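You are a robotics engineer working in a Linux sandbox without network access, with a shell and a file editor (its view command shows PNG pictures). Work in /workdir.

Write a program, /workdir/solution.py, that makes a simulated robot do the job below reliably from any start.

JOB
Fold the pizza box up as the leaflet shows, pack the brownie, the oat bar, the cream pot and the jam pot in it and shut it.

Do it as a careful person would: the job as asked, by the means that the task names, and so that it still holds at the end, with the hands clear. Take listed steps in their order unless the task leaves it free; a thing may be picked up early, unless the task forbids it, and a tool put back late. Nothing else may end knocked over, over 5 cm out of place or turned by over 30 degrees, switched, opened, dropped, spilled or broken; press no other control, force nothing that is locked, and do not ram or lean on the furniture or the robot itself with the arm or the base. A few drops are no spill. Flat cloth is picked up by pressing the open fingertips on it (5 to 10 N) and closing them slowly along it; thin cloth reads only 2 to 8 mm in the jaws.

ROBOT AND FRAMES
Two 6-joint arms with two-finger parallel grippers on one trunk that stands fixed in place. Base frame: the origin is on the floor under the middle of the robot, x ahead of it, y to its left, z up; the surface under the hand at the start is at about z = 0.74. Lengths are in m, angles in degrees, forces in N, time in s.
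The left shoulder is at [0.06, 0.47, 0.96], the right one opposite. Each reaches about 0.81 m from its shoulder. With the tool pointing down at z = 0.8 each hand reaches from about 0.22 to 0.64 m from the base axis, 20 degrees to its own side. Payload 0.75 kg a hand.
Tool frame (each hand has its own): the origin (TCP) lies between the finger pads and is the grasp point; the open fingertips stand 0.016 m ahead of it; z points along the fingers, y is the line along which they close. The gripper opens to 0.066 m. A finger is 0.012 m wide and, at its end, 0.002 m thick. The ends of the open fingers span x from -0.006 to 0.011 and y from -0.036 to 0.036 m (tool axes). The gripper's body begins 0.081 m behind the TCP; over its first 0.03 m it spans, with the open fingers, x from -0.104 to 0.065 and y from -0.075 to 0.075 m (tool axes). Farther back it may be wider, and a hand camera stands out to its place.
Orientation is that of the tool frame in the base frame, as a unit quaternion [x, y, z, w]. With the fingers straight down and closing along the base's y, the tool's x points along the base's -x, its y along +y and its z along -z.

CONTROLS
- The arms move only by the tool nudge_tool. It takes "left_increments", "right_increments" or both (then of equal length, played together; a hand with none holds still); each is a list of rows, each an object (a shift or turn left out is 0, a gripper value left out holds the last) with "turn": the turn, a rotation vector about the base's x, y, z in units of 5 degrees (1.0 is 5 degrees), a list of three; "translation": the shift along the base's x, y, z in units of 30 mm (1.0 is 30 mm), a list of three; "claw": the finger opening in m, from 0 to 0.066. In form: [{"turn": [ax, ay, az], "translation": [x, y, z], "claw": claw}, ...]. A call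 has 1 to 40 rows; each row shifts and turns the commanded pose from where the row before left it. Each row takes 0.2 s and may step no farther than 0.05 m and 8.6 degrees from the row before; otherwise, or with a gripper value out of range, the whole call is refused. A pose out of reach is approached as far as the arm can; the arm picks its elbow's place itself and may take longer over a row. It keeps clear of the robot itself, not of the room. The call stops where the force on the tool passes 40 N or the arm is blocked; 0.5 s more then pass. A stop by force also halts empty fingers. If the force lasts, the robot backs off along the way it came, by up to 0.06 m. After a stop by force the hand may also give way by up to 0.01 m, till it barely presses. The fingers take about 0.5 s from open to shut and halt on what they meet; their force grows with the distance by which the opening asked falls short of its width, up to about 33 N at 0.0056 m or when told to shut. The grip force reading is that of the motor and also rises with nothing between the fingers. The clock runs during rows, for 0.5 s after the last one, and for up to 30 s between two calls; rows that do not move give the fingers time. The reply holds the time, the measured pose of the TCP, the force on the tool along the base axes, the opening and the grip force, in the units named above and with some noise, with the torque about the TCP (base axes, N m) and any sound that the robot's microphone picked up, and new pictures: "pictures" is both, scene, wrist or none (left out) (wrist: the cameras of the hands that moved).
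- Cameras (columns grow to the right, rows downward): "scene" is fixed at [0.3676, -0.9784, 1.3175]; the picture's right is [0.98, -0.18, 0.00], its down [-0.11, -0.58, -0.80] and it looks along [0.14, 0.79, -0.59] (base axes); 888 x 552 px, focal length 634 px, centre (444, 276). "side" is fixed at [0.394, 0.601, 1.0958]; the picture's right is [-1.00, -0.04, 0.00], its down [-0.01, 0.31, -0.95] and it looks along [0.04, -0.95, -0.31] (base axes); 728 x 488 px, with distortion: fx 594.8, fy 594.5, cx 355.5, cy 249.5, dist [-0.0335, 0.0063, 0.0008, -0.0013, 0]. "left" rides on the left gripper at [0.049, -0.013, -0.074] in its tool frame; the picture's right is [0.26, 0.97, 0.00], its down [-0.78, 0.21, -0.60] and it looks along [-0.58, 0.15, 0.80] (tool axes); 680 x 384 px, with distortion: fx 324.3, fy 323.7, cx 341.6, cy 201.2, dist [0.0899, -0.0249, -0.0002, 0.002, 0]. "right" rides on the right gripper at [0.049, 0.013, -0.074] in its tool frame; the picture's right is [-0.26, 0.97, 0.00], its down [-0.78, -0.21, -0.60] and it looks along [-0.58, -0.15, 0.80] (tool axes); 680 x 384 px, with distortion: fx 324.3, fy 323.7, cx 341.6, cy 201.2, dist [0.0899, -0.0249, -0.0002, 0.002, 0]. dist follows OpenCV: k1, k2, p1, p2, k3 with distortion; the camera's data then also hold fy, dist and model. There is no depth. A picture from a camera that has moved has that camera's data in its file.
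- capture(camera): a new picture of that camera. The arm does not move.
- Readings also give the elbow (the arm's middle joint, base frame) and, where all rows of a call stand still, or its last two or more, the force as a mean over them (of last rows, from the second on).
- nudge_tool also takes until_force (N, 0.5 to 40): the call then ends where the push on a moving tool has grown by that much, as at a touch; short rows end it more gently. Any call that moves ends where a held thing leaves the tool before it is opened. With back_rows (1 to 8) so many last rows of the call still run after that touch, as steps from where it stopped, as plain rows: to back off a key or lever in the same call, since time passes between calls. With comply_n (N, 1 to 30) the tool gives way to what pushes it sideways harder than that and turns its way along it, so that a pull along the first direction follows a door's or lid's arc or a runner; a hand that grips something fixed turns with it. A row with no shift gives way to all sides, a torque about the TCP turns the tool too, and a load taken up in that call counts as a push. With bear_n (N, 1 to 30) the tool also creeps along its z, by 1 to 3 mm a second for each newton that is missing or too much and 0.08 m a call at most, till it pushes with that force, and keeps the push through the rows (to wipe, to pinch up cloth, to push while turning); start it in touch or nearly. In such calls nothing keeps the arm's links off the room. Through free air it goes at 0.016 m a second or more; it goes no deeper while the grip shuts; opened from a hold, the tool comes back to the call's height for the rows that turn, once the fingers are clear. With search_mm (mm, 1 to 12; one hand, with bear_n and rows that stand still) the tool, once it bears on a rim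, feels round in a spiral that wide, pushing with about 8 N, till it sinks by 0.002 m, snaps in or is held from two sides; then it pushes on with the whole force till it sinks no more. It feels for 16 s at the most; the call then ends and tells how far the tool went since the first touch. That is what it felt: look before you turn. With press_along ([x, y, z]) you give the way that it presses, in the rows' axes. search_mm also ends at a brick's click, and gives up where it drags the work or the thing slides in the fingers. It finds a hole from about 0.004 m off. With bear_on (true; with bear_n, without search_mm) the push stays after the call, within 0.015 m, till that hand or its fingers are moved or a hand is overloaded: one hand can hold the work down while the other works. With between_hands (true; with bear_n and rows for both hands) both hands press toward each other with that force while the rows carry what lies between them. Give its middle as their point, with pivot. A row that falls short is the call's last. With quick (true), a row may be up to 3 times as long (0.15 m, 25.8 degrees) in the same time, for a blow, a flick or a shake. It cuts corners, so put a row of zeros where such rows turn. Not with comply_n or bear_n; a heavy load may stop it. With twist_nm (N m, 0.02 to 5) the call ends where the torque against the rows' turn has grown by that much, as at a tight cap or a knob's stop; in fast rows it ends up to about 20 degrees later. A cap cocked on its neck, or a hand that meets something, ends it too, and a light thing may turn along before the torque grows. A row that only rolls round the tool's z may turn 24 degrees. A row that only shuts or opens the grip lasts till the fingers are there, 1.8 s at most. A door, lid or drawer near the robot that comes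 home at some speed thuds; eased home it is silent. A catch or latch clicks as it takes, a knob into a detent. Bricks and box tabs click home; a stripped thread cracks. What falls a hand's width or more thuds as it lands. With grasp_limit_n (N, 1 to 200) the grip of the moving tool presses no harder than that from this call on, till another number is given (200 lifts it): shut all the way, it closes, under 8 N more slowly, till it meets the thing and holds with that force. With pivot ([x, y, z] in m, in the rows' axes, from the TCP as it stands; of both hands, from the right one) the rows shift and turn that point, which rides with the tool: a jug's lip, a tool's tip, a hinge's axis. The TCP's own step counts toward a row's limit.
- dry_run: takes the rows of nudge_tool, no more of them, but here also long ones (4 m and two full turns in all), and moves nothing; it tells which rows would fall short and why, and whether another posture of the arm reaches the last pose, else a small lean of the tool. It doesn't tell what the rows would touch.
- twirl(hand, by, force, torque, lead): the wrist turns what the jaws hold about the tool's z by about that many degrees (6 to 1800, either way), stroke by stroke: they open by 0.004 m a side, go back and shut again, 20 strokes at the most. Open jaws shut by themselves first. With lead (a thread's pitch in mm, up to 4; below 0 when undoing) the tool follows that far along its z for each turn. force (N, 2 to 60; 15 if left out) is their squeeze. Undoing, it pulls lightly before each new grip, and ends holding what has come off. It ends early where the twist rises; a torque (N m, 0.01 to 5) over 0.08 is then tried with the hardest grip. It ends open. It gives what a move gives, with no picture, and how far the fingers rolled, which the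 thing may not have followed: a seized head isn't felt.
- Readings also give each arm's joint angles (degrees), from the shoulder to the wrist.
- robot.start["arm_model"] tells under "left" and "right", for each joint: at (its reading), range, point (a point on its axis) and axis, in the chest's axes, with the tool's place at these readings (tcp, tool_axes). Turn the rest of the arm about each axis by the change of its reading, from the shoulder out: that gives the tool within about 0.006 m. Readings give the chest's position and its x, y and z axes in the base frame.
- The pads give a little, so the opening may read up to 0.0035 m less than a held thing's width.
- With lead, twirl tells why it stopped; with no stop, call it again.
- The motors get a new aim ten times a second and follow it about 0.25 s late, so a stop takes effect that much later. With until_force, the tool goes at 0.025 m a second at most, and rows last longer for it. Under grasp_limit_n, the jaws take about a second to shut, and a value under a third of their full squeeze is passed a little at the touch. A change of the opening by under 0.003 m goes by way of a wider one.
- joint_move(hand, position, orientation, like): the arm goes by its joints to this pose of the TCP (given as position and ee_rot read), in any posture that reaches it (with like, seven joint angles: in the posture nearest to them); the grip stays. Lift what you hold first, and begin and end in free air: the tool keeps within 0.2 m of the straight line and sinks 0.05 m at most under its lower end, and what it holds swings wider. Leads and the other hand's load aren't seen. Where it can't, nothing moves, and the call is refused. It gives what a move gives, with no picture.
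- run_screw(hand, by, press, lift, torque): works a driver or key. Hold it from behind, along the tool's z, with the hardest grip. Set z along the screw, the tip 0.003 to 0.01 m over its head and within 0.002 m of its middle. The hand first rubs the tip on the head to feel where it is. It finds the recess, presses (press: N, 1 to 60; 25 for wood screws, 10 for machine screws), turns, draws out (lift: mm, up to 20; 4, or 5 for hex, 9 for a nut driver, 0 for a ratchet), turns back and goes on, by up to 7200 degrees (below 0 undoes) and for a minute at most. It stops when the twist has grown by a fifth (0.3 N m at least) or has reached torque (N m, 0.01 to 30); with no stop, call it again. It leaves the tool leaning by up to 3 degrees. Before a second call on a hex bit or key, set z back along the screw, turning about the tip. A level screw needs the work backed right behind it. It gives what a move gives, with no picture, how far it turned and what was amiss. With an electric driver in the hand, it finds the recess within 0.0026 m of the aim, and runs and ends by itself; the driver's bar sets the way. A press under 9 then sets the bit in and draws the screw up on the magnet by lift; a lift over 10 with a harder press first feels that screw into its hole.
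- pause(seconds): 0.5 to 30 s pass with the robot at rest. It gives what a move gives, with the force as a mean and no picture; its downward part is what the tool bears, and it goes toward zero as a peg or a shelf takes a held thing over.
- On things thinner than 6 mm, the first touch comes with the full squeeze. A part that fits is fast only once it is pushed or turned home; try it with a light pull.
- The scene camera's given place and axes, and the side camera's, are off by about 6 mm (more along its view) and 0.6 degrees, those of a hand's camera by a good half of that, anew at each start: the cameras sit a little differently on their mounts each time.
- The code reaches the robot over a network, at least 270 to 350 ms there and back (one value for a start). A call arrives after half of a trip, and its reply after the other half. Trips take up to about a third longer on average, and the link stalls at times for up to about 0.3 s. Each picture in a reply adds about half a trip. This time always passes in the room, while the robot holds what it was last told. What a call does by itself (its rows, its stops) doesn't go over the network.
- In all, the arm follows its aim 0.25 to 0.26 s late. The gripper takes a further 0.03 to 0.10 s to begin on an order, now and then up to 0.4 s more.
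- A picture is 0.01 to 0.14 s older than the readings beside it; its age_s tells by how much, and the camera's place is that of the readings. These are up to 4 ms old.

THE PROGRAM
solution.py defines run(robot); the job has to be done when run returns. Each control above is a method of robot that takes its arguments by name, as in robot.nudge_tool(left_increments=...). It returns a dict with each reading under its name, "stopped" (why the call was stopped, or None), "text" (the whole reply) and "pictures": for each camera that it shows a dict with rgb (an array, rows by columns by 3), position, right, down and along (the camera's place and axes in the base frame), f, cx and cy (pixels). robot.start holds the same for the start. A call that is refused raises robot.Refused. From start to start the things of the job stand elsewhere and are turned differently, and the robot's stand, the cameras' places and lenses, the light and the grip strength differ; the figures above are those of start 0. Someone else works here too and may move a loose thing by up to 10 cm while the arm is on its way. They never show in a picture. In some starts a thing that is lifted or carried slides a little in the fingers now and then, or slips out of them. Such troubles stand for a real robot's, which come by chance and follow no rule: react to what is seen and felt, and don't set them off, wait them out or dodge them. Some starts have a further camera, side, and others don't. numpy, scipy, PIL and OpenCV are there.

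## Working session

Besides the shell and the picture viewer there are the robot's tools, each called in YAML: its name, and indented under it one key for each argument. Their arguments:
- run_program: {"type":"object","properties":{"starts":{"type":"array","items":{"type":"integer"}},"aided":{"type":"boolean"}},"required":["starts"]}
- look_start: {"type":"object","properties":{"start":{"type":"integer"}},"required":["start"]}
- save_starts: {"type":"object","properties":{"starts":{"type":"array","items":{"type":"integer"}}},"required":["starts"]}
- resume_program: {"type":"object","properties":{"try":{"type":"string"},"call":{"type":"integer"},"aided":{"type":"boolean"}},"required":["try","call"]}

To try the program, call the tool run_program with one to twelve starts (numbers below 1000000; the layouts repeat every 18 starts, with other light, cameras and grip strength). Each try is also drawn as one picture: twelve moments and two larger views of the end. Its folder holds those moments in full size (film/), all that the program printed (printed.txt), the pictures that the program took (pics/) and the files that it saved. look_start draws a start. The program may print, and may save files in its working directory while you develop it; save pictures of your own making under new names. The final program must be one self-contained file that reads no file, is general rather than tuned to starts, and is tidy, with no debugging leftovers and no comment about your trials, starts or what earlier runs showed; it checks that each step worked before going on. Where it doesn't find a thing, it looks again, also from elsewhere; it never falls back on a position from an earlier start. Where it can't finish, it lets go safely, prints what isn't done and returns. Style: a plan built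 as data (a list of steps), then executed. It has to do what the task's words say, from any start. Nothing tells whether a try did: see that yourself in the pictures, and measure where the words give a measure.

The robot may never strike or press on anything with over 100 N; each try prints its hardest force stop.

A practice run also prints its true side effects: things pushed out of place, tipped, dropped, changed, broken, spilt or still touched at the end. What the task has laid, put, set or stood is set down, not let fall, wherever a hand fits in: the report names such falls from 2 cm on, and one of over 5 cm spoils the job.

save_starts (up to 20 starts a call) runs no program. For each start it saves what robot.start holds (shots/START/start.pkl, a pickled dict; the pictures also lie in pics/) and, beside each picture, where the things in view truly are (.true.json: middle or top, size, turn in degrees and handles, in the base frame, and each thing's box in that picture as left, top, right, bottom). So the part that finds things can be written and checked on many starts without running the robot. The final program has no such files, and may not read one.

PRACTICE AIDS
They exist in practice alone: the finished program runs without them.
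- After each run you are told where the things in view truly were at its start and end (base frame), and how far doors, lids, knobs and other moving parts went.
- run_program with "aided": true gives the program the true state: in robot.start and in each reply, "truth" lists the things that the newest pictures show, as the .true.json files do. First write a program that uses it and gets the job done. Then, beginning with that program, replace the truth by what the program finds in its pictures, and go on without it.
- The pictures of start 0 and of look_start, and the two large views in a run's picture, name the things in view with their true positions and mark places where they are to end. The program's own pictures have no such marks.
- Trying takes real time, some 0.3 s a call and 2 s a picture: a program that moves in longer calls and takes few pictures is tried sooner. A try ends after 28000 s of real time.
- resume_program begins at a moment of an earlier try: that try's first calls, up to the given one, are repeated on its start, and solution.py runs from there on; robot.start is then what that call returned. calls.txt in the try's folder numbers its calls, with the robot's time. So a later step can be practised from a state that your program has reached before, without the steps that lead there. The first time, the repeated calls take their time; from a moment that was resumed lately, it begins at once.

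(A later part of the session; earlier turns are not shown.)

```bash
cd /workdir; python3 -c "
import json,glob,pickle
for s in range(18):
    th={}
    for f in glob.glob(f'shots/{s}/pics/*.true.json'):
        for t in json.load(open(f))['things']: th[t['name']]=t
    d=pickle.load(open(f'shots/{s}/start.pkl','rb'))
    b=th['pizza box']
    tr=th.get('snack tray',{'centre':None,'yaw':None})
    print(s,b['centre'],b['size'],b['yaw'],'tray',tr['centre'],tr['yaw'])
    print('    ',[(n[:3],th[n]['centre'][:2],th[n]['yaw']) for n in ['brownie','oat bar','cream pot','jam pot'] if n in th])
    print('    ', [n for n in th if n not in ['brownie','oat bar','cream pot','jam pot','snack tray'] and not n.startswith('pizza')])
"
python3 - <<'E'
import json,glob,numpy as np
from collections import defaultdict
acc=defaultdict(list)
for s in range(18):
    th={}
    for f in glob.glob(f'/workdir/shots/{s}/pics/*.true.json'):
        for t in json.load(open(f))['things']: th[t['name']]=t
    b=th['pizza box']; a=np.radians(b['yaw']); c=np.array(b['centre'])
    R=np.array([[np.cos(a),-np.sin(a),0],[np.sin(a),np.cos(a),0],[0,0,1]])
    for n,t in th.items():
        if n.startswith('pizza box '):
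            for k in ['centre','pivot','top']:
                if k in t: acc[n,k].append((np.array(t[k])-c)@R)
            if 'handles' in t: acc[n,'h'].append((np.array(t['handles'][0])-c)@R)
            if 'axis' in t: acc[n,'axis'].append(np.array(t['axis'])@R/1000)
            if 'shut_open' in t: acc[n,'so'].append(np.array(t['shut_open'])/1000)
for k in sorted(acc): print(k,len(acc[k]),np.round(np.mean(acc[k],0)*1000,1),np.round(np.std(acc[k],0)*1000,1))
E
```

```text
0 [0.462, -0.25, 0.741] [0.173, 0.183, 0.003] 169.0 tray [0.494, 0.057, 0.742] -102.0
     [('bro', [0.557, 0.09], -98.0), ('oat', [0.535, 0.0], -15.0), ('cre', [0.449, 0.113], -102.0), ('jam', [0.431, 0.025], -102.0)]
     []
1 [0.468, -0.283, 0.741] [0.173, 0.183, 0.003] 177.0 tray [0.518, 0.107, 0.742] -142.0
     [('bro', [0.588, 0.092], -138.0), ('oat', [0.512, 0.037], -55.0), ('cre', [0.52, 0.179], -142.0), ('jam', [0.449, 0.123], -142.0)]
     ['blue tea towel', 'green napkin']
2 [0.492, -0.311, 0.741] [0.173, 0.183, 0.003] 145.0 tray [0.45, 0.153, 0.742] 143.0
     [('bro', [0.452, 0.082], 147.0), ('oat', [0.38, 0.141], -130.0), ('cre', [0.519, 0.17], 143.0), ('jam', [0.447, 0.224], 143.0)]
     []
3 [0.446, -0.155, 0.741] [0.173, 0.183, 0.003] -164.0 tray None None
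     [('bro', [0.643, 0.189], -143.0), ('oat', [0.564, 0.14], -60.0), ('cre', [0.582, 0.281], -147.0), ('jam', [0.507, 0.231], -147.0)]
     []
4 [0.397, -0.193, 0.741] [0.173, 0.183, 0.003] -155.0 tray [0.45, 0.19, 0.742] -96.0
     [('bro', [0.51, 0.228], -92.0), ('oat', [0.497, 0.136], -9.0), ('cre', [0.401, 0.241], -96.0), ('jam', [0.391, 0.151], -96.0)]
     ['blue tea towel', 'green napkin']
5 [0.423, -0.178, 0.741] [0.173, 0.183, 0.003] 151.0 tray [0.487, 0.195, 0.742] 0.0
     [('bro', [0.442, 0.25], 4.0), ('oat', [0.535, 0.247], 87.0), ('cre', [0.443, 0.14], 0.0), ('jam', [0.533, 0.14], 0.0)]
     ['blue tea towel', 'green napkin']
6 [0.422, -0.286, 0.741] [0.173, 0.183, 0.003] 169.0 tray [0.495, 0.06, 0.742] -3.0
     [('bro', [0.453, 0.117], 1.0), ('oat', [0.546, 0.11], 84.0), ('cre', [0.448, 0.007], -3.0), ('jam', [0.537, 0.003], -3.0)]
     []
7 [0.506, -0.222, 0.741] [0.173, 0.183, 0.003] 178.0 tray [0.46, 0.24, 0.742] 87.0
     [('bro', [0.403, 0.198], 91.0), ('oat', [0.411, 0.291], 174.0), ('cre', [0.513, 0.192], 87.0), ('jam', [0.517, 0.282], 87.0)]
     ['blue tea towel']
8 [0.384, -0.217, 0.741] [0.173, 0.183, 0.003] -175.0 tray None None
     [('bro', [0.508, 0.075], -169.0), ('oat', [0.415, 0.067], -86.0), ('cre', [0.495, 0.184], -173.0), ('jam', [0.405, 0.173], -173.0)]
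     []
9 [0.337, -0.196, 0.741] [0.173, 0.183, 0.003] -149.0 tray [0.412, 0.126, 0.742] -6.0
     [('bro', [0.372, 0.185], -2.0), ('oat', [0.465, 0.173], 81.0), ('cre', [0.362, 0.076], -6.0), ('jam', [0.451, 0.067], -6.0)]
     ['blue tea towel', 'green napkin']
10 [0.468, -0.289, 0.741] [0.173, 0.183, 0.003] -161.0 tray [0.49, 0.145, 0.742] -23.0
     [('bro', [0.47, 0.213], -19.0), ('oat', [0.554, 0.174], 64.0), ('cre', [0.427, 0.112], -23.0), ('jam', [0.51, 0.077], -23.0)]
     ['blue tea towel']
11 [0.438, -0.229, 0.741] [0.173, 0.183, 0.003] 147.0 tray [0.44, 0.13, 0.742] 170.0
     [('bro', [0.475, 0.068], 174.0), ('oat', [0.384, 0.088], -103.0), ('cre', [0.495, 0.176], 170.0), ('jam', [0.406, 0.192], 170.0)]
     []
12 [0.476, -0.22, 0.741] [0.173, 0.183, 0.003] -179.0 tray [0.384, 0.211, 0.742] 72.0
     [('bro', [0.318, 0.185], 76.0), ('oat', [0.349, 0.272], 159.0), ('cre', [0.423, 0.151], 72.0), ('jam', [0.45, 0.237], 72.0)]
     ['blue tea towel', 'green napkin', 'laundry tray', 'yellow bar cloth']
13 [0.431, -0.146, 0.741] [0.173, 0.183, 0.003] -169.0 tray [0.419, 0.282, 0.742] 67.0
     [('bro', [0.351, 0.262], 71.0), ('oat', [0.39, 0.347], 154.0), ('cre', [0.452, 0.219], 67.0), ('jam', [0.487, 0.301], 67.0)]
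     ['blue tea towel', 'green napkin', 'laundry tray']
14 [0.362, -0.245, 0.741] [0.173, 0.183, 0.003] -159.0 tray None None
     [('bro', [0.461, 0.231], -67.0), ('oat', [0.489, 0.142], 16.0), ('cre', [0.357, 0.195], -71.0), ('jam', [0.387, 0.11], -71.0)]
     []
15 [0.36, -0.21, 0.741] [0.173, 0.183, 0.003] 178.0 tray None None
     [('bro', [0.532, 0.143], -94.0), ('oat', [0.516, 0.052], -11.0), ('cre', [0.423, 0.159], -98.0), ('jam', [0.41, 0.069], -98.0)]
     []
16 [0.453, -0.215, 0.741] [0.173, 0.183, 0.003] 176.0 tray [0.483, 0.265, 0.742] 167.0
     [('bro', [0.514, 0.201], 171.0), ('oat', [0.424, 0.225], -106.0), ('cre', [0.539, 0.308], 167.0), ('jam', [0.452, 0.329], 167.0)]
     ['blue tea towel']
17 [0.421, -0.285, 0.741] [0.173, 0.183, 0.003] 171.0 tray [0.515, 0.138, 0.742] 81.0
     [('bro', [0.454, 0.102], 85.0), ('oat', [0.472, 0.193], 168.0), ('cre', [0.563, 0.085], 81.0), ('jam', [0.577, 0.173], 81.0)]
     ['blue tea towel']
('pizza box back wall', 'axis') 10 [1. 0. 0.] [0. 0. 0.]
('pizza box back wall', 'centre') 10 [1.000e-01 1.134e+02 0.000e+00] [0.9 0.3 0. ]
('pizza box back wall', 'pivot') 10 [-0.  91.6  0. ] [0.8 0.4 0. ]
('pizza box back wall', 'so') 10 [90.  0.] [0. 0.]
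('pizza box front wall', 'axis') 18 [-1. -0.  0.] [0. 0. 0.]
('pizza box front wall', 'centre') 18 [  -0.  -113.3    0. ] [0.5 0.4 0. ]
('pizza box front wall', 'pivot') 18 [ -0.1 -91.6   0. ] [0.5 0.4 0. ]
('pizza box front wall', 'so') 18 [90.  0.] [0. 0.]
('pizza box inner wall', 'axis') 18 [-1. -0.  0.] [0. 0. 0.]
('pizza box inner wall', 'centre') 18 [-1.000e-01 -1.628e+02  0.000e+00] [0.7 0.3 0. ]
('pizza box inner wall', 'h') 18 [   0.  -175.8    0. ] [0.9 0.4 0. ]
('pizza box inner wall', 'pivot') 18 [-1.000e-01 -1.416e+02  0.000e+00] [0.7 0.4 0. ]
('pizza box inner wall', 'so') 18 [90.  0.] [0. 0.]
('pizza box inside', 'top') 18 [-0.1  1.5  2. ] [0.4 0.5 0. ]
('pizza box left back ear', 'axis') 4 [1. 0. 0.] [0. 0. 0.]
('pizza box left back ear', 'centre') 4 [-108.   112.4    0. ] [1.  0.8 0. ]
('pizza box left back ear', 'h') 4 [-99.2 130.4   0. ] [0.9 0.6 0. ]
('pizza box left back ear', 'pivot') 4 [-108.7   87.9    0. ] [0.9 0.6 0. ]
('pizza box left back ear', 'so') 4 [90.  0.] [0. 0.]
('pizza box left front ear', 'axis') 15 [-1. -0.  0.] [0. 0. 0.]
('pizza box left front ear', 'centre') 15 [-107.9 -115.6    0. ] [0.6 0.8 0. ]
('pizza box left front ear', 'h') 15 [ -99.1 -136.3    0. ] [0.6 0.6 0. ]
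('pizza box left front ear', 'pivot') 15 [-108.9  -88.3    0. ] [0.5 0.6 0. ]
('pizza box left front ear', 'so') 15 [90.  0.] [0. 0.]
('pizza box left side', 'axis') 12 [-0.  1.  0.] [0. 0. 0.]
('pizza box left side', 'centre') 12 [-1.081e+02 -1.000e-01  0.000e+00] [0.4 0.8 0. ]
('pizza box left side', 'pivot') 12 [-86.4  -0.1   0. ] [0.4 0.5 0. ]
('pizza box left side', 'so') 12 [90.  0.] [0. 0.]
('pizza box right back ear', 'axis') 14 [1. 0. 0.] [0. 0. 0.]
('pizza box right back ear', 'centre') 14 [108.  112.5   0. ] [0.7 0.6 0. ]
('pizza box right back ear', 'h') 14 [103.9 130.7   0. ] [0.8 0.5 0. ]
('pizza box right back ear', 'pivot') 14 [108.9  88.    0. ] [0.5 0.5 0. ]
('pizza box right back ear', 'so') 14 [90.  0.] [0. 0.]
('pizza box right front ear', 'axis') 18 [-1. -0.  0.] [0. 0. 0.]
('pizza box right front ear', 'centre') 18 [ 108.  -115.5    0. ] [0.5 0.6 0. ]
('pizza box right front ear', 'h') 18 [ 103.8 -136.3    0. ] [0.6 0.7 0. ]
('pizza box right front ear', 'pivot') 18 [108.8 -88.2   0. ] [0.3 0.6 0. ]
('pizza box right front ear', 'so') 18 [90.  0.] [0. 0.]
('pizza box right lid wing', 'axis') 1 [ 0. -1.  0.] [0. 0. 0.]
('pizza box right lid wing', 'centre') 1 [ 99.2 224.5   0. ] [0. 0. 0.]
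('pizza box right lid wing', 'h') 1 [109.5 234.2   0. ] [0. 0. 0.]
('pizza box right lid wing', 'pivot') 1 [ 81.5 221.9   0. ] [0. 0. 0.]
('pizza box right lid wing', 'so') 1 [90.  0.] [0. 0.]
('pizza box right side', 'axis') 18 [ 0. -1.  0.] [0. 0. 0.]
('pizza box right side', 'centre') 18 [ 1.082e+02 -1.000e-01  0.000e+00] [0.3 0.6 0. ]
('pizza box right side', 'pivot') 18 [86.6 -0.   0. ] [0.4 0.6 0. ]
('pizza box right side', 'so') 18 [90.  0.] [0. 0.]
('pizza box wall top', 'axis') 18 [-1. -0.  0.] [0. 0. 0.]
('pizza box wall top', 'centre') 18 [  -0.  -138.2    0. ] [0.5 0.4 0. ]
('pizza box wall top', 'pivot') 18 [-1.000e-01 -1.346e+02  0.000e+00] [0.6 0.3 0. ]
('pizza box wall top', 'so') 18 [90.  0.] [0. 0.]
```

```bash
cd /workdir; python3 -c "
import pickle, numpy as np, cv2
d=pickle.load(open('shots/14/start.pkl','rb'))
im=d['pictures']['scene']['rgb'][:,:,::-1].copy()
cv2.imwrite('dev/a.png',cv2.resize(im[0:340,0:380],None,fx=4,fy=4,interpolation=cv2.INTER_CUBIC))
"
```

```text
(no output)
```

View /workdir/dev/a.png

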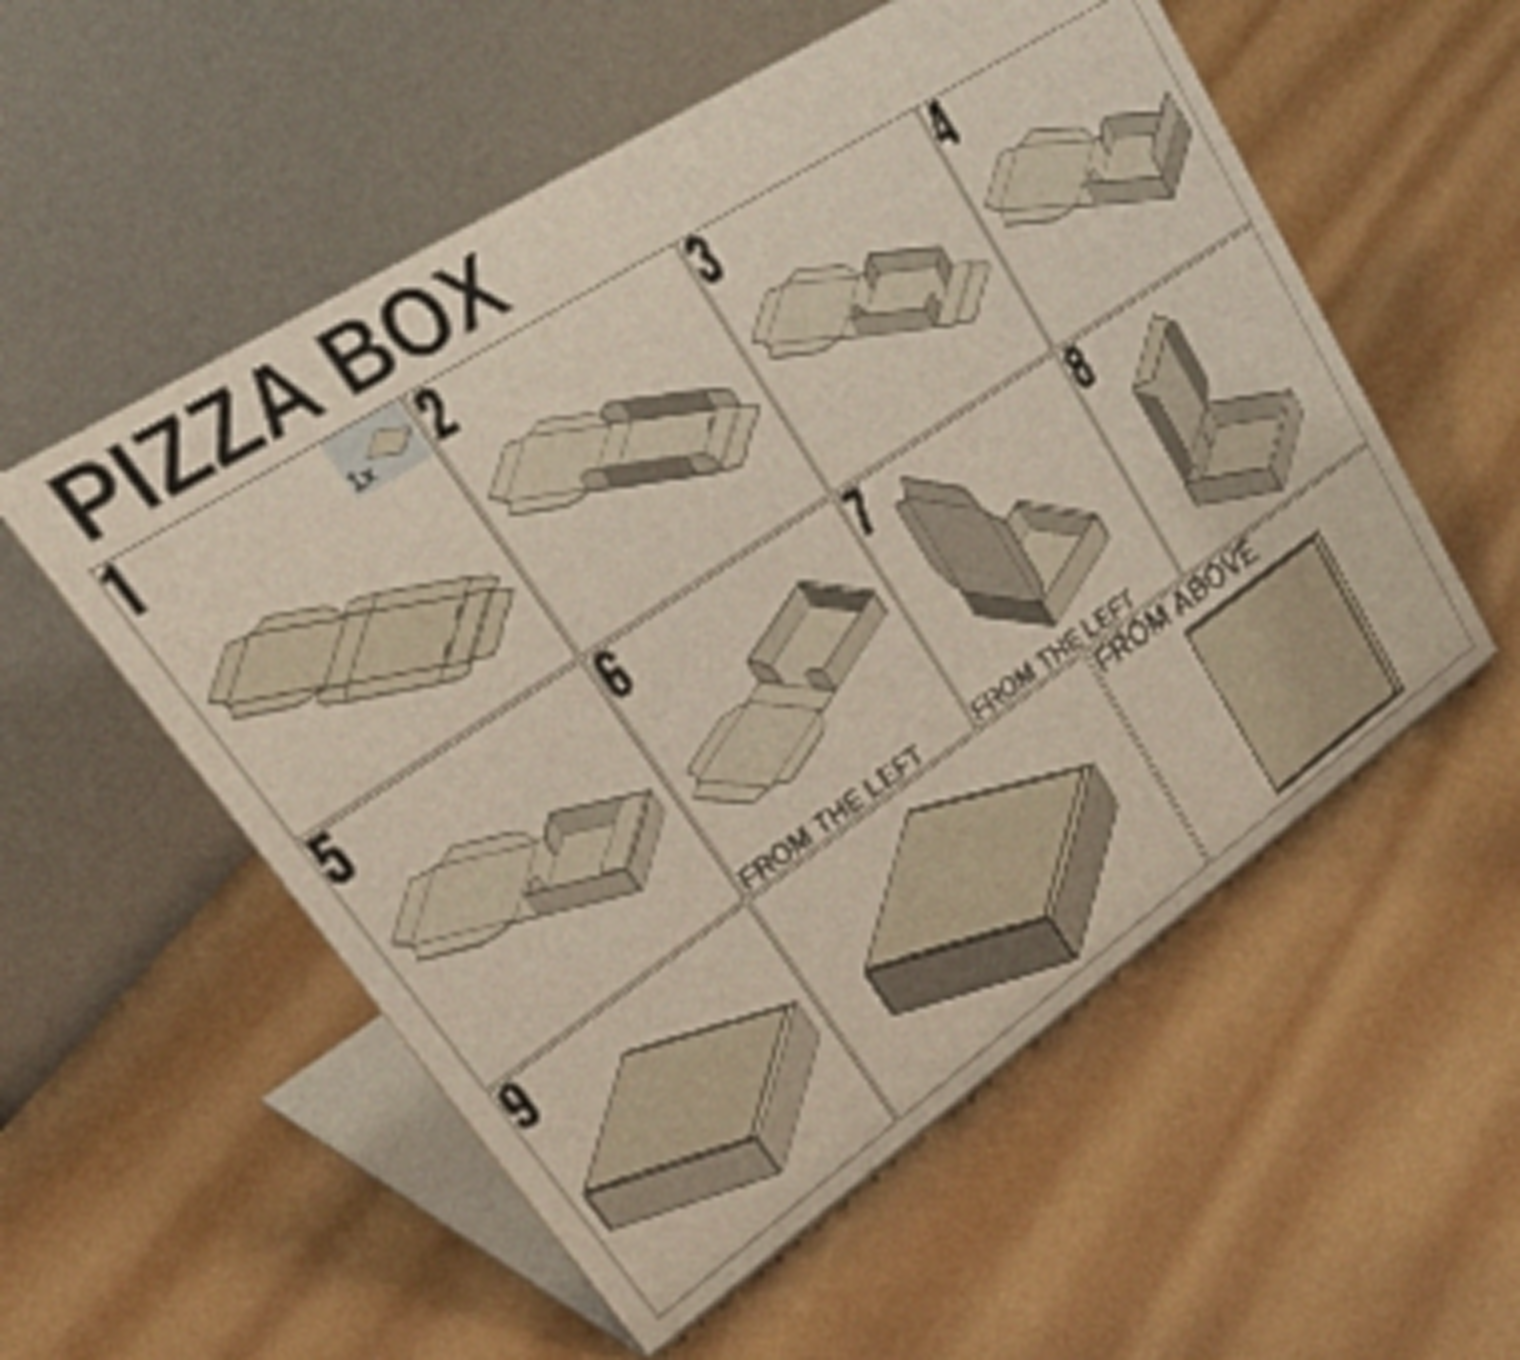

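```bash
cd /workdir; cat > dev/lib0.py <<'E'
import time, pickle, json
import numpy as np, cv2
from scipy.spatial.transform import Rotation as Rot
np.set_printoptions(precision=4, suppress=True, linewidth=160)
DOWN = np.array([[-1.,0,0],[0,1,0],[0,0,-1]])
def rz(a): return Rot.from_euler('z',a,degrees=True).as_matrix()
def ry(a): return Rot.from_euler('y',a,degrees=True).as_matrix()
def rx(a): return Rot.from_euler('x',a,degrees=True).as_matrix()
class Rig:
    def __init__(s, robot, cmd=None):
        s.r=robot; s.last=robot.start; s.log=[]
        s.cmd={h:s.meas(h) for h in('left','right')}
        if cmd: s.cmd={h:(np.array(v[0]),Rot.from_quat(v[1]).as_matrix()) for h,v in cmd.items()}
    def meas(s,h,rep=None):
        rep=rep or s.last
        return np.array(rep[h+'_position']),Rot.from_quat(rep[h+'_ee_rot']).as_matrix()
    def rows(s,h,p,R,n,claw=None):
        p0,R0=s.cmd[h]; dp=(np.array(p)-p0)/n; dr=Rot.from_matrix(R@R0.T).as_rotvec(degrees=True)/n
        row={'translation':list(map(float,dp/0.03)),'turn':list(map(float,dr/5))}
        if claw is not None: row['claw']=float(claw)
        return [dict(row) for _ in range(n)]
    def need(s,h,p,R,step,ang):
        p0,R0=s.cmd[h]
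        return max(1,int(np.ceil(max(np.linalg.norm(np.array(p)-p0)/step,np.degrees(Rot.from_matrix(R@R0.T).magnitude())/ang))))
    def go(s,left=None,right=None,step=0.03,ang=7,tag='',**kw):
        T={h:t for h,t in(('left',left),('right',right)) if t is not None}
        n=max(s.need(h,t[0],t[1],step,ang) for h,t in T.items())
        a={h+'_increments':s.rows(h,t[0],t[1],n,t[2] if len(t)>2 else None) for h,t in T.items()}
        for i in range(0,n,40):
            rep=s.r.nudge_tool(**{k:v[i:i+40] for k,v in a.items()},**kw)
            if rep['stopped']: break
        for h,t in T.items(): s.cmd[h]=(np.array(t[0],float),t[1])
        s.note(rep,tag,list(T)); return rep
    def note(s,rep,tag,hands):
        s.last=rep
        for h in hands:
            p,R=s.meas(h)
            print(f"{tag} t={rep['clock']:.1f} {h} p={p} dp={np.round((p-s.cmd[h][0])*1000,1)} dr={np.round(Rot.from_matrix(R@s.cmd[h][1].T).as_rotvec(degrees=True),1)} F={rep[h+'_wrist_force']} w={rep[h+'_gripper_width']} q={rep[h+'_joint angles']} stop={rep['stopped']}")
        s.log.append((tag,{k:v for k,v in rep.items()},dict(s.cmd)))
    def save(s):
        pickle.dump(s.log,open('log.pkl','wb'))
E
cat > dev/e1.py <<'E'
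def run(robot):
    g=Rig(robot)
    print([a for a in dir(robot) if not a.startswith('_')])
    print(robot.start.keys())
    t0=time.time()
    rep=g.go(right=([0.40,-0.25,0.95],DOWN),pictures='wrist',tag='a'); print(rep['text']); print(time.time()-t0)
    for i in range(3): g.go(right=([0.40,-0.25,0.95],DOWN),tag='same'); print(time.time()-t0)
    print(robot.dry_run(right_increments=[{'translation':[10,0,-4]}])['text'])
    print(robot.dry_run(left_increments=[{'translation':[3,-8,-8]}])['text'])
    for p,R in [([0.40,-0.25,0.88],DOWN),([0.40,-0.25,0.95],DOWN),([0.35,-0.45,0.95],DOWN),([0.40,-0.25,0.95],DOWN),([0.40,-0.25,0.95],rz(90)@DOWN),([0.40,-0.25,0.95],rz(-90)@DOWN),([0.45,-0.25,0.92],ry(-30)@DOWN),([0.6,-0.15,0.92],ry(-30)@DOWN),([0.42,-0.25,0.92],ry(25)@DOWN),([0.42,-0.25,0.90],rx(35)@DOWN),([0.42,-0.25,0.90],rx(-35)@DOWN),([0.42,-0.25,0.78],DOWN)]:
        g.go(right=(p,R),pictures='both',tag='b'); print(time.time()-t0)
    g.go(right=([0.42,-0.25,0.78],DOWN,0.0),pictures='both',tag='shut')
    r=robot.capture(camera='side'); print(r['text'])
    g.save()
E
cat dev/lib0.py dev/e1.py > solution.py
```

```text
(no output)
```

run_program:
  starts: [0]
  aided: true

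```text
start 0: the program ran to its end; ended at 43 s after 20 calls; force stops 0; side effects: none; picture: runs/002_start0/film.png
truly, at the start (base frame, m): pizza box middle [0.462, -0.25, 0.741], turned 169.0 degrees; brownie middle [0.557, 0.09, 0.757], turned -98.0 degrees; pizza box inside top [0.462, -0.252, 0.743], turned 169.0 degrees; oat bar middle [0.535, 0.0, 0.755], turned -15.0 degrees; cream pot middle [0.449, 0.113, 0.755], turned -102.0 degrees; jam pot middle [0.431, 0.025, 0.755], turned -102.0 degrees; pizza box right side middle [0.356, -0.23, 0.741], turned to 0.0 degrees (shut 90.0, open 0.0); pizza box right front ear middle [0.378, -0.116, 0.741], turned to -0.0 degrees (shut 90.0, open 0.0); pizza box front wall middle [0.484, -0.139, 0.741], turned to -0.0 degrees (shut 90.0, open 0.0); pizza box wall top middle [0.488, -0.114, 0.741], turned to 0.0 degrees (shut 90.0, open 0.0); pizza box right back ear middle [0.335, -0.34, 0.741], turned to 0.0 degrees (shut 90.0, open 0.0); pizza box back wall middle [0.441, -0.361, 0.741], turned to -0.0 degrees (shut 90.0, open 0.0); pizza box inner wall middle [0.493, -0.09, 0.741], turned to 0.0 degrees (shut 90.0, open 0.0); snack tray middle [0.494, 0.057, 0.742], turned -102.0 degrees; pizza box left side middle [0.569, -0.27, 0.741], turned to 0.0 degrees (shut 90.0, open 0.0); pizza box left front ear middle [0.59, -0.157, 0.741], turned to -0.0 degrees (shut 90.0, open 0.0)
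truly, at the end (base frame, m): pizza box middle [0.462, -0.25, 0.741], turned 169.0 degrees; brownie middle [0.557, 0.09, 0.757], turned -98.0 degrees; pizza box inside top [0.462, -0.252, 0.743], turned 169.0 degrees; oat bar middle [0.535, 0.0, 0.755], turned -15.0 degrees; cream pot middle [0.449, 0.113, 0.755], turned -102.0 degrees; jam pot middle [0.431, 0.025, 0.755], turned -102.0 degrees; pizza box right side middle [0.356, -0.23, 0.741], turned to 0.0 degrees (shut 90.0, open 0.0); pizza box back wall middle [0.441, -0.361, 0.741], turned to -0.0 degrees (shut 90.0, open 0.0); pizza box right back ear middle [0.335, -0.34, 0.741], turned to 0.0 degrees (shut 90.0, open 0.0); pizza box front wall middle [0.484, -0.139, 0.741], turned to -0.0 degrees (shut 90.0, open 0.0); pizza box right front ear middle [0.378, -0.116, 0.741], turned to -0.0 degrees (shut 90.0, open 0.0); pizza box left side middle [0.569, -0.27, 0.741], turned to 0.0 degrees (shut 90.0, open 0.0); pizza box wall top middle [0.488, -0.114, 0.741], turned to 0.0 degrees (shut 90.0, open 0.0); pizza box inner wall middle [0.493, -0.09, 0.741], turned to 0.0 degrees (shut 90.0, open 0.0); pizza box left back ear middle [0.547, -0.381, 0.741], turned to 0.0 degrees (shut 90.0, open 0.0); pizza box left front ear middle [0.59, -0.157, 0.741], turned to -0.0 degrees (shut 90.0, open 0.0)
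truly, parts that move: pizza box right side turns from 90 (shut) to 0 (open) degrees: 0 at the start, 0 to 0 on the way, 0 at the end; pizza box right front ear turns from 90 (shut) to 0 (open) degrees: -0 at the start, -0 to -0 on the way, -0 at the end; pizza box front wall turns from 90 (shut) to 0 (open) degrees: -0 at the start, -0 to -0 on the way, -0 at the end; pizza box wall top turns from 90 (shut) to 0 (open) degrees: 0 at the start, 0 to 0 on the way, 0 at the end; pizza box right back ear turns from 90 (shut) to 0 (open) degrees: 0 at the start, 0 to 0 on the way, 0 at the end; pizza box back wall turns from 90 (shut) to 0 (open) degrees: -0 at the start, -0 to -0 on the way, -0 at the end; pizza box inner wall turns from 90 (shut) to 0 (open) degrees: 0 at the start, 0 to 0 on the way, 0 at the end; pizza box left side turns from 90 (shut) to 0 (open) degrees: 0 at the start, 0 to 0 on the way, 0 at the end
: row 1 (row 1: the arm is stretched; short by 0.262 m and 0.0 degrees; no clear posture reaches the last pose from here)
b t=6.5 right p=[ 0.3997 -0.2504  0.8881] dp=[-0.3 -0.4  8.1] dr=[ 0.6 -0.6  0.2] F=[1.4, 1.9, 2.9] w=0.0659 q=[32.8, 15.8, 0.0, 103.1, 0.2, 60.4, 32.4] stop=None
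6.999359130859375
b t=8.2 right p=[ 0.3972 -0.2524  0.9392] dp=[ -2.8  -2.4 -10.8] dr=[-0.6  1.1  0.2] F=[1.4, -0.2, -3.7] w=0.0659 q=[32.7, 12.7, 0.0, 97.0, 0.2, 71.7, 32.4] stop=None
9.744728088378906
b t=10.7 right p=[ 0.3494 -0.4486  0.9504] dp=[-0.6  1.4  0.4] dr=[0.7 0.8 0.2] F=[6.6, 0.6, 0.6] w=0.0659 q=[3.7, -8.2, 0.0, 120.8, 0.8, 68.2, 3.1] stop=None
13.621914625167847
b t=13.2 right p=[ 0.3976 -0.2539  0.9539] dp=[-2.4 -3.9  3.9] dr=[ 0.6 -0.2  0. ] F=[-5.9, -3.6, -1.4] w=0.0659 q=[32.4, 10.5, 0.0, 97.0, 0.4, 72.0, 32.3] stop=None
16.806670427322388
b t=17.0 right p=[ 0.3975 -0.251   0.9536] dp=[-2.5 -1.   3.6] dr=[ 0.4  1.2 -0.3] F=[-6.2, -4.3, -1.6] w=0.0659 q=[32.5, 11.6, 0.0, 95.6, 1.0, 73.7, -57.5] stop=None
20.51296353340149
b t=23.3 right p=[ 0.3982 -0.2517  0.9532] dp=[-1.8 -1.7  3.2] dr=[-1.5 -0.   0.5] F=[-4.7, -4.8, -2.4] w=0.0659 q=[33.4, 11.7, 0.0, 95.6, -1.3, 73.6, 123.3] stop=None
27.159000158309937
b t=27.2 right p=[ 0.4484 -0.2501  0.9132] dp=[-1.6 -0.1 -6.8] dr=[-0.6  0.9  0.1] F=[6.8, 5.5, -0.4] w=0.0659 q=[37.3, 10.0, 0.0, 111.7, -29.1, 38.5, 56.9] stop=None
30.950761318206787
b t=29.8 right p=[ 0.5957 -0.1517  0.92  ] dp=[-4.3 -1.7  0. ] dr=[-0.  -0.2  0.5] F=[-9.4, -6.6, -1.2] w=0.0659 q=[36.1, 41.5, 0.0, 58.5, -20.6, 56.4, 43.5] stop=None
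33.92598366737366
b t=32.5 right p=[ 0.4211 -0.2494  0.9102] dp=[ 1.1  0.6 -9.8] dr=[-0.4  0.5 -0.1] F=[8.3, 4.8, -1.6] w=0.0659 q=[26.4, 32.8, 0.0, 74.5, 10.8, 95.8, 25.5] stop=None
36.855451345443726
b t=35.0 right p=[ 0.4177 -0.251   0.8932] dp=[-2.3 -1.  -6.8] dr=[-0.4  1.5 -0.2] F=[7.8, 1.0, -2.0] w=0.0659 q=[16.3, 14.8, 0.0, 111.3, 43.5, 53.2, -9.8] stop=None
40.09408950805664
b t=38.1 right p=[ 0.4178 -0.2512  0.9035] dp=[-2.2 -1.2  3.5] dr=[0.9 0.  0.5] F=[-7.4, -5.8, 0.3] w=0.0659 q=[42.8, 31.9, 0.0, 80.5, -24.5, 91.9, 46.8] stop=None
43.62584137916565
b t=40.4 right p=[ 0.417  -0.2509  0.7784] dp=[-3.  -0.9 -1.6] dr=[-0.3  0.2  0.3] F=[4.0, 1.7, 0.2] w=0.0659 q=[31.6, 30.9, 0.0, 103.2, -0.2, 46.3, 31.4] stop=None
47.01618695259094
shut t=42.1 right p=[ 0.4169 -0.2511  0.778 ] dp=[-3.1 -1.1 -2. ] dr=[-0.2  0.2  0.3] F=[1.8, 2.2, -0.7] w=0.0 q=[31.5, 30.8, 0.0, 103.4, -0.1, 46.0, 31.3] stop=None
taken
```

```bash
cd /workdir; ls runs/002_start0 runs/002_start0/*/; head -40 runs/002_start0/printed.txt; cat runs/002_start0/calls.txt | cut -c1-200
```

```text
runs/002_start0:
calls.txt
film
film.png
log.pkl
pics
printed.txt
solution.py

runs/002_start0/film/:
00_0s.png
01_5s.png
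02_8s.png
03_11s.png
04_13s.png
05_23s.png
06_27s.png
07_32s.png
08_35s.png
09_38s.png
10_42s.png
11_43s.png

runs/002_start0/pics/:
000_left.json
000_left.png
000_right.json
000_right.png
000_scene.json
000_scene.png
000_side.json
000_side.png
001_right.json
001_right.png
008_right.json
008_right.png
008_scene.json
008_scene.png
009_right.json
009_right.png
009_scene.json
009_scene.png
010_right.json
010_right.png
010_scene.json
010_scene.png
011_right.json
011_right.png
011_scene.json
011_scene.png
012_right.json
012_right.png
012_scene.json
012_scene.png
013_right.json
013_right.png
013_scene.json
013_scene.png
014_right.json
014_right.png
014_scene.json
014_scene.png
015_right.json
015_right.png
015_scene.json
015_scene.png
016_right.json
016_right.png
016_scene.json
016_scene.png
017_right.json
017_right.png
017_scene.json
017_scene.png
018_right.json
018_right.png
018_scene.json
018_scene.png
019_right.json
019_right.png
019_scene.json
019_scene.png
020_right.json
020_right.png
020_scene.json
020_scene.png
021_side.json
021_side.png
['Refused', 'start']
dict_keys(['stopped', 'text', 'clock', 'left_position', 'left_ee_rot', 'left_wrist_force', 'left_torque', 'left_gripper_width', 'left_finger_force', 'left_joint angles', 'left_elbow', 'right_position', 'right_ee_rot', 'right_wrist_force', 'right_torque', 'right_gripper_width', 'right_finger_force', 'right_joint angles', 'right_elbow', 'chest position', 'chest axes', 'truth', 'pictures', 'arm_model'])
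a t=1.4 right p=[ 0.3988 -0.2499  0.9444] dp=[-1.2  0.1 -5.6] dr=[-0.5  1.   0.2] F=[8.1, 4.4, 1.0] w=0.0659 q=[33.0, 12.6, 0.0, 96.0, 0.1, 72.5, 32.7] stop=None
clock: 1.4
left_position: [0.3506, 0.0529, 1.0221]
left_ee_rot: [0.002, 1.0, 0.005, -0.003]
left_wrist_force: [-2.7, 3.2, -2.2]
left_torque: [-0.14, -0.07, 0.05]
left_gripper_width: 0.0659
left_finger_force: 0.1
left_joint angles: [55.2, 33.3, 0.0, 48.4, 0.0, 99.1, 54.9]
left_elbow: [0.1821, 0.2942, 1.1779]
right_position: [0.3988, -0.2499, 0.9444]
right_ee_rot: [-0.002, 1.0, -0.004, -0.009]
right_wrist_force: [8.1, 4.4, 1.0]
right_torque: [-0.11, 0.1, 0.0]
right_gripper_width: 0.0659
right_finger_force: 0.1
right_joint angles: [33.0, 12.6, 0.0, 96.0, 0.1, 72.5, 32.7]
right_elbow: [0.1638, -0.4031, 1.2401]
right joints allow a turn about the tool's z of: [140.0, -200.0]
chest position: [-0.0, -0.0002, 0.9599]
chest axes: [[1.0, 0.0, 0.0], [0.0, 1.0, 0.0], [0.0, 0.0, 1.0]]
1.5968568325042725
same t=2.5 right p=[ 0.3987 -0.2504  0.9433] dp=[-1.3 -0.4 -6.7] dr=[-0.5  1.   0.2] F=[7.1, 4.4, 0.2] w=0.0659 q=[32.9, 12.6, 0.0, 96.2, 0.2, 72.3, 32.6] stop=None
2.440579414367676
same t=3.5 right p=[ 0.3986 -0.2505  0.9434] dp=[-1.4 -0.5 -6.6] dr=[-0.5  1.   0.2] F=[6.4, 4.7, -0.6] w=0.0659 q=[32.9, 12.6, 0.0, 96.3, 0.2, 72.3, 32.6] stop=None
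3.219386339187622
same t=4.5 right p=[ 0.3985 -0.2506  0.9434] dp=[-1.5 -0.6 -6.6] dr=[-0.5  1.   0.2] F=[6.9, 3.4, 0.1] w=0.0659 q=[32.9, 12.5, 0.0, 96.3, 0.2, 72.3, 32.6] stop=None
3.934025287628174
right hand would fall short: row 1 (row 1: joint 2 at its end (1 is at the shoulder); short by 0.088 m and 0.0 degrees; no clear posture reaches the last pose from here)
left hand would fall short: row 1 (row 1: the arm is stretched; short by 0.262 m and 0.0 degrees; no clear posture reaches the last pose from here)
b t=6.5 right p=[ 0.3997 -0.2504  0.8881] dp=[-0.3 -0.4  8.1] dr=[ 0.6 -0.6  0.2] F=[1.4, 1.9, 2.9] w=0.0659 q=[32.8, 15.8, 0.0, 103.1, 0.2, 60.4, 32.4] stop=None
6.999359130859375
b t=8.2 right p=[ 0.3972 -0.2524  0.9392] dp=[ -2.8  -2.4 -10.8] dr=[-0.6  1.1  0.2] F=[1.4, -0.2, -3.7] w=0.0659 q=[32.7, 12.7, 0.0, 97.0, 0.2, 71.7, 32.4] stop=None
9.744728088378906
b t=10.7 right p=[ 0.3494 -0.4486  0.9504] dp=[-0.6  1.4  0.4] dr=[0.7 0.8 0.2] F=[6.6, 0.6, 0.6] w=0.0659 q=[3.7, -8.2, 0.0, 120.8, 0.8, 68.2, 3.1] stop=None
13.621914625167847
b t=13.2 right p=[ 0.3976 -0.2539  0.9539] dp=[-2.4 -3.9  3.9] dr=[ 0.6 -0.2  0. ] F=[-5.9, -3.6, -1.4] w=0.0659 q=[32.4, 10.5, 0.0, 97.0, 0.4, 72.0, 32.3] stop=None
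16.806670427322388
1 1.4 s nudge_tool
2 2.5 s nudge_tool
3 3.5 s nudge_tool
4 4.5 s nudge_tool
5 4.8 s dry_run
6 5.1 s dry_run
7 6.5 s nudge_tool
8 8.2 s nudge_tool
9 10.7 s nudge_tool
10 13.2 s nudge_tool
11 17.0 s nudge_tool
12 23.3 s nudge_tool
13 27.2 s nudge_tool
14 29.8 s nudge_tool
15 32.5 s nudge_tool
16 35.0 s nudge_tool
17 38.1 s nudge_tool
18 40.4 s nudge_tool
19 42.1 s nudge_tool
20 42.7 s capture
```

View /workdir/runs/002_start0/film.png

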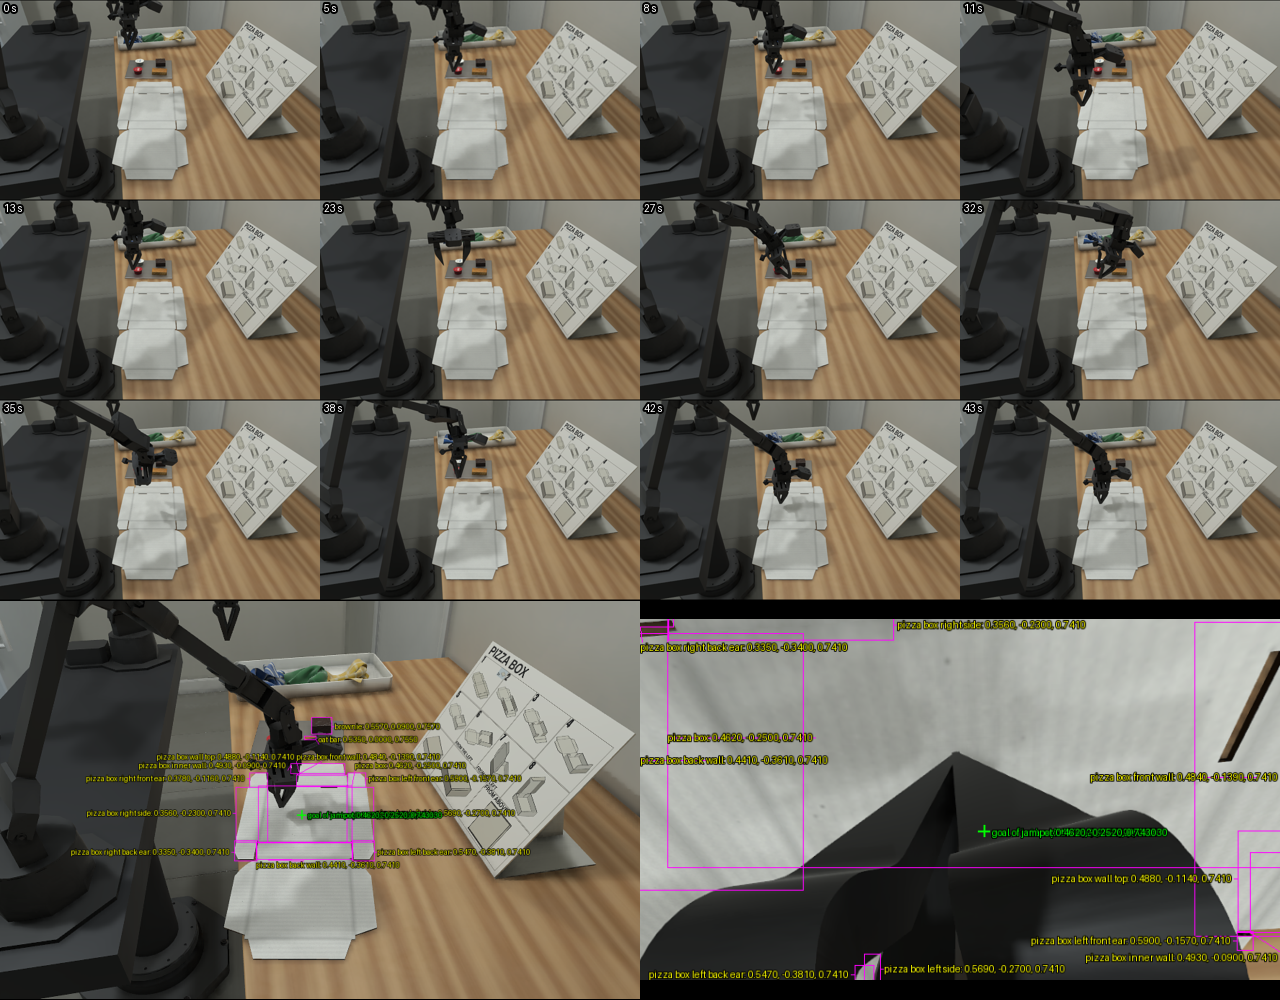

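```bash
cd /workdir; cat > dev/mont.py <<'E'
import sys,cv2,numpy as np,os
# usage: mont.py out cols width files...
out,cols,w=sys.argv[1],int(sys.argv[2]),int(sys.argv[3]); ims=[]
for f in sys.argv[4:]:
    crop=None
    if ':' in f: f,c=f.split(':'); crop=list(map(int,c.split(',')))
    im=cv2.imread(f)
    if crop: im=im[crop[1]:crop[3],crop[0]:crop[2]]
    im=cv2.resize(im,(w,int(im.shape[0]*w/im.shape[1])),interpolation=cv2.INTER_AREA if w<im.shape[1] else cv2.INTER_CUBIC)
    cv2.putText(im,os.path.basename(f)[:-4],(4,16),0,.55,(0,255,255),1); ims.append(im)
h=max(i.shape[0] for i in ims); ims=[np.pad(i,((0,h-i.shape[0]),(0,0),(0,0))) for i in ims]
while len(ims)%cols: ims.append(np.zeros_like(ims[0]))
cv2.imwrite(out,np.vstack([np.hstack(ims[r:r+cols]) for r in range(0,len(ims),cols)]))
E
cd runs/002_start0/pics; python3 /workdir/dev/mont.py /workdir/dev/a.png 3 600 008_right.png 009_right.png 010_right.png 012_right.png 013_right.png 015_right.png 016_right.png 017_right.png 019_right.png
python3 - <<'E'
import cv2,numpy as np
a=cv2.imread('021_side.png')[100:340,260:500]; b=cv2.imread('013_scene.png')[0:180,270:450];c=cv2.imread('020_scene.png')[130:310,310:490]
im=np.hstack([cv2.resize(i,(600,600),interpolation=cv2.INTER_CUBIC) for i in(a,b,c)])
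cv2.imwrite('/workdir/dev/b.png',(255*(im/255.)**0.55).astype(np.uint8))
E
```

```text
(no output)
```

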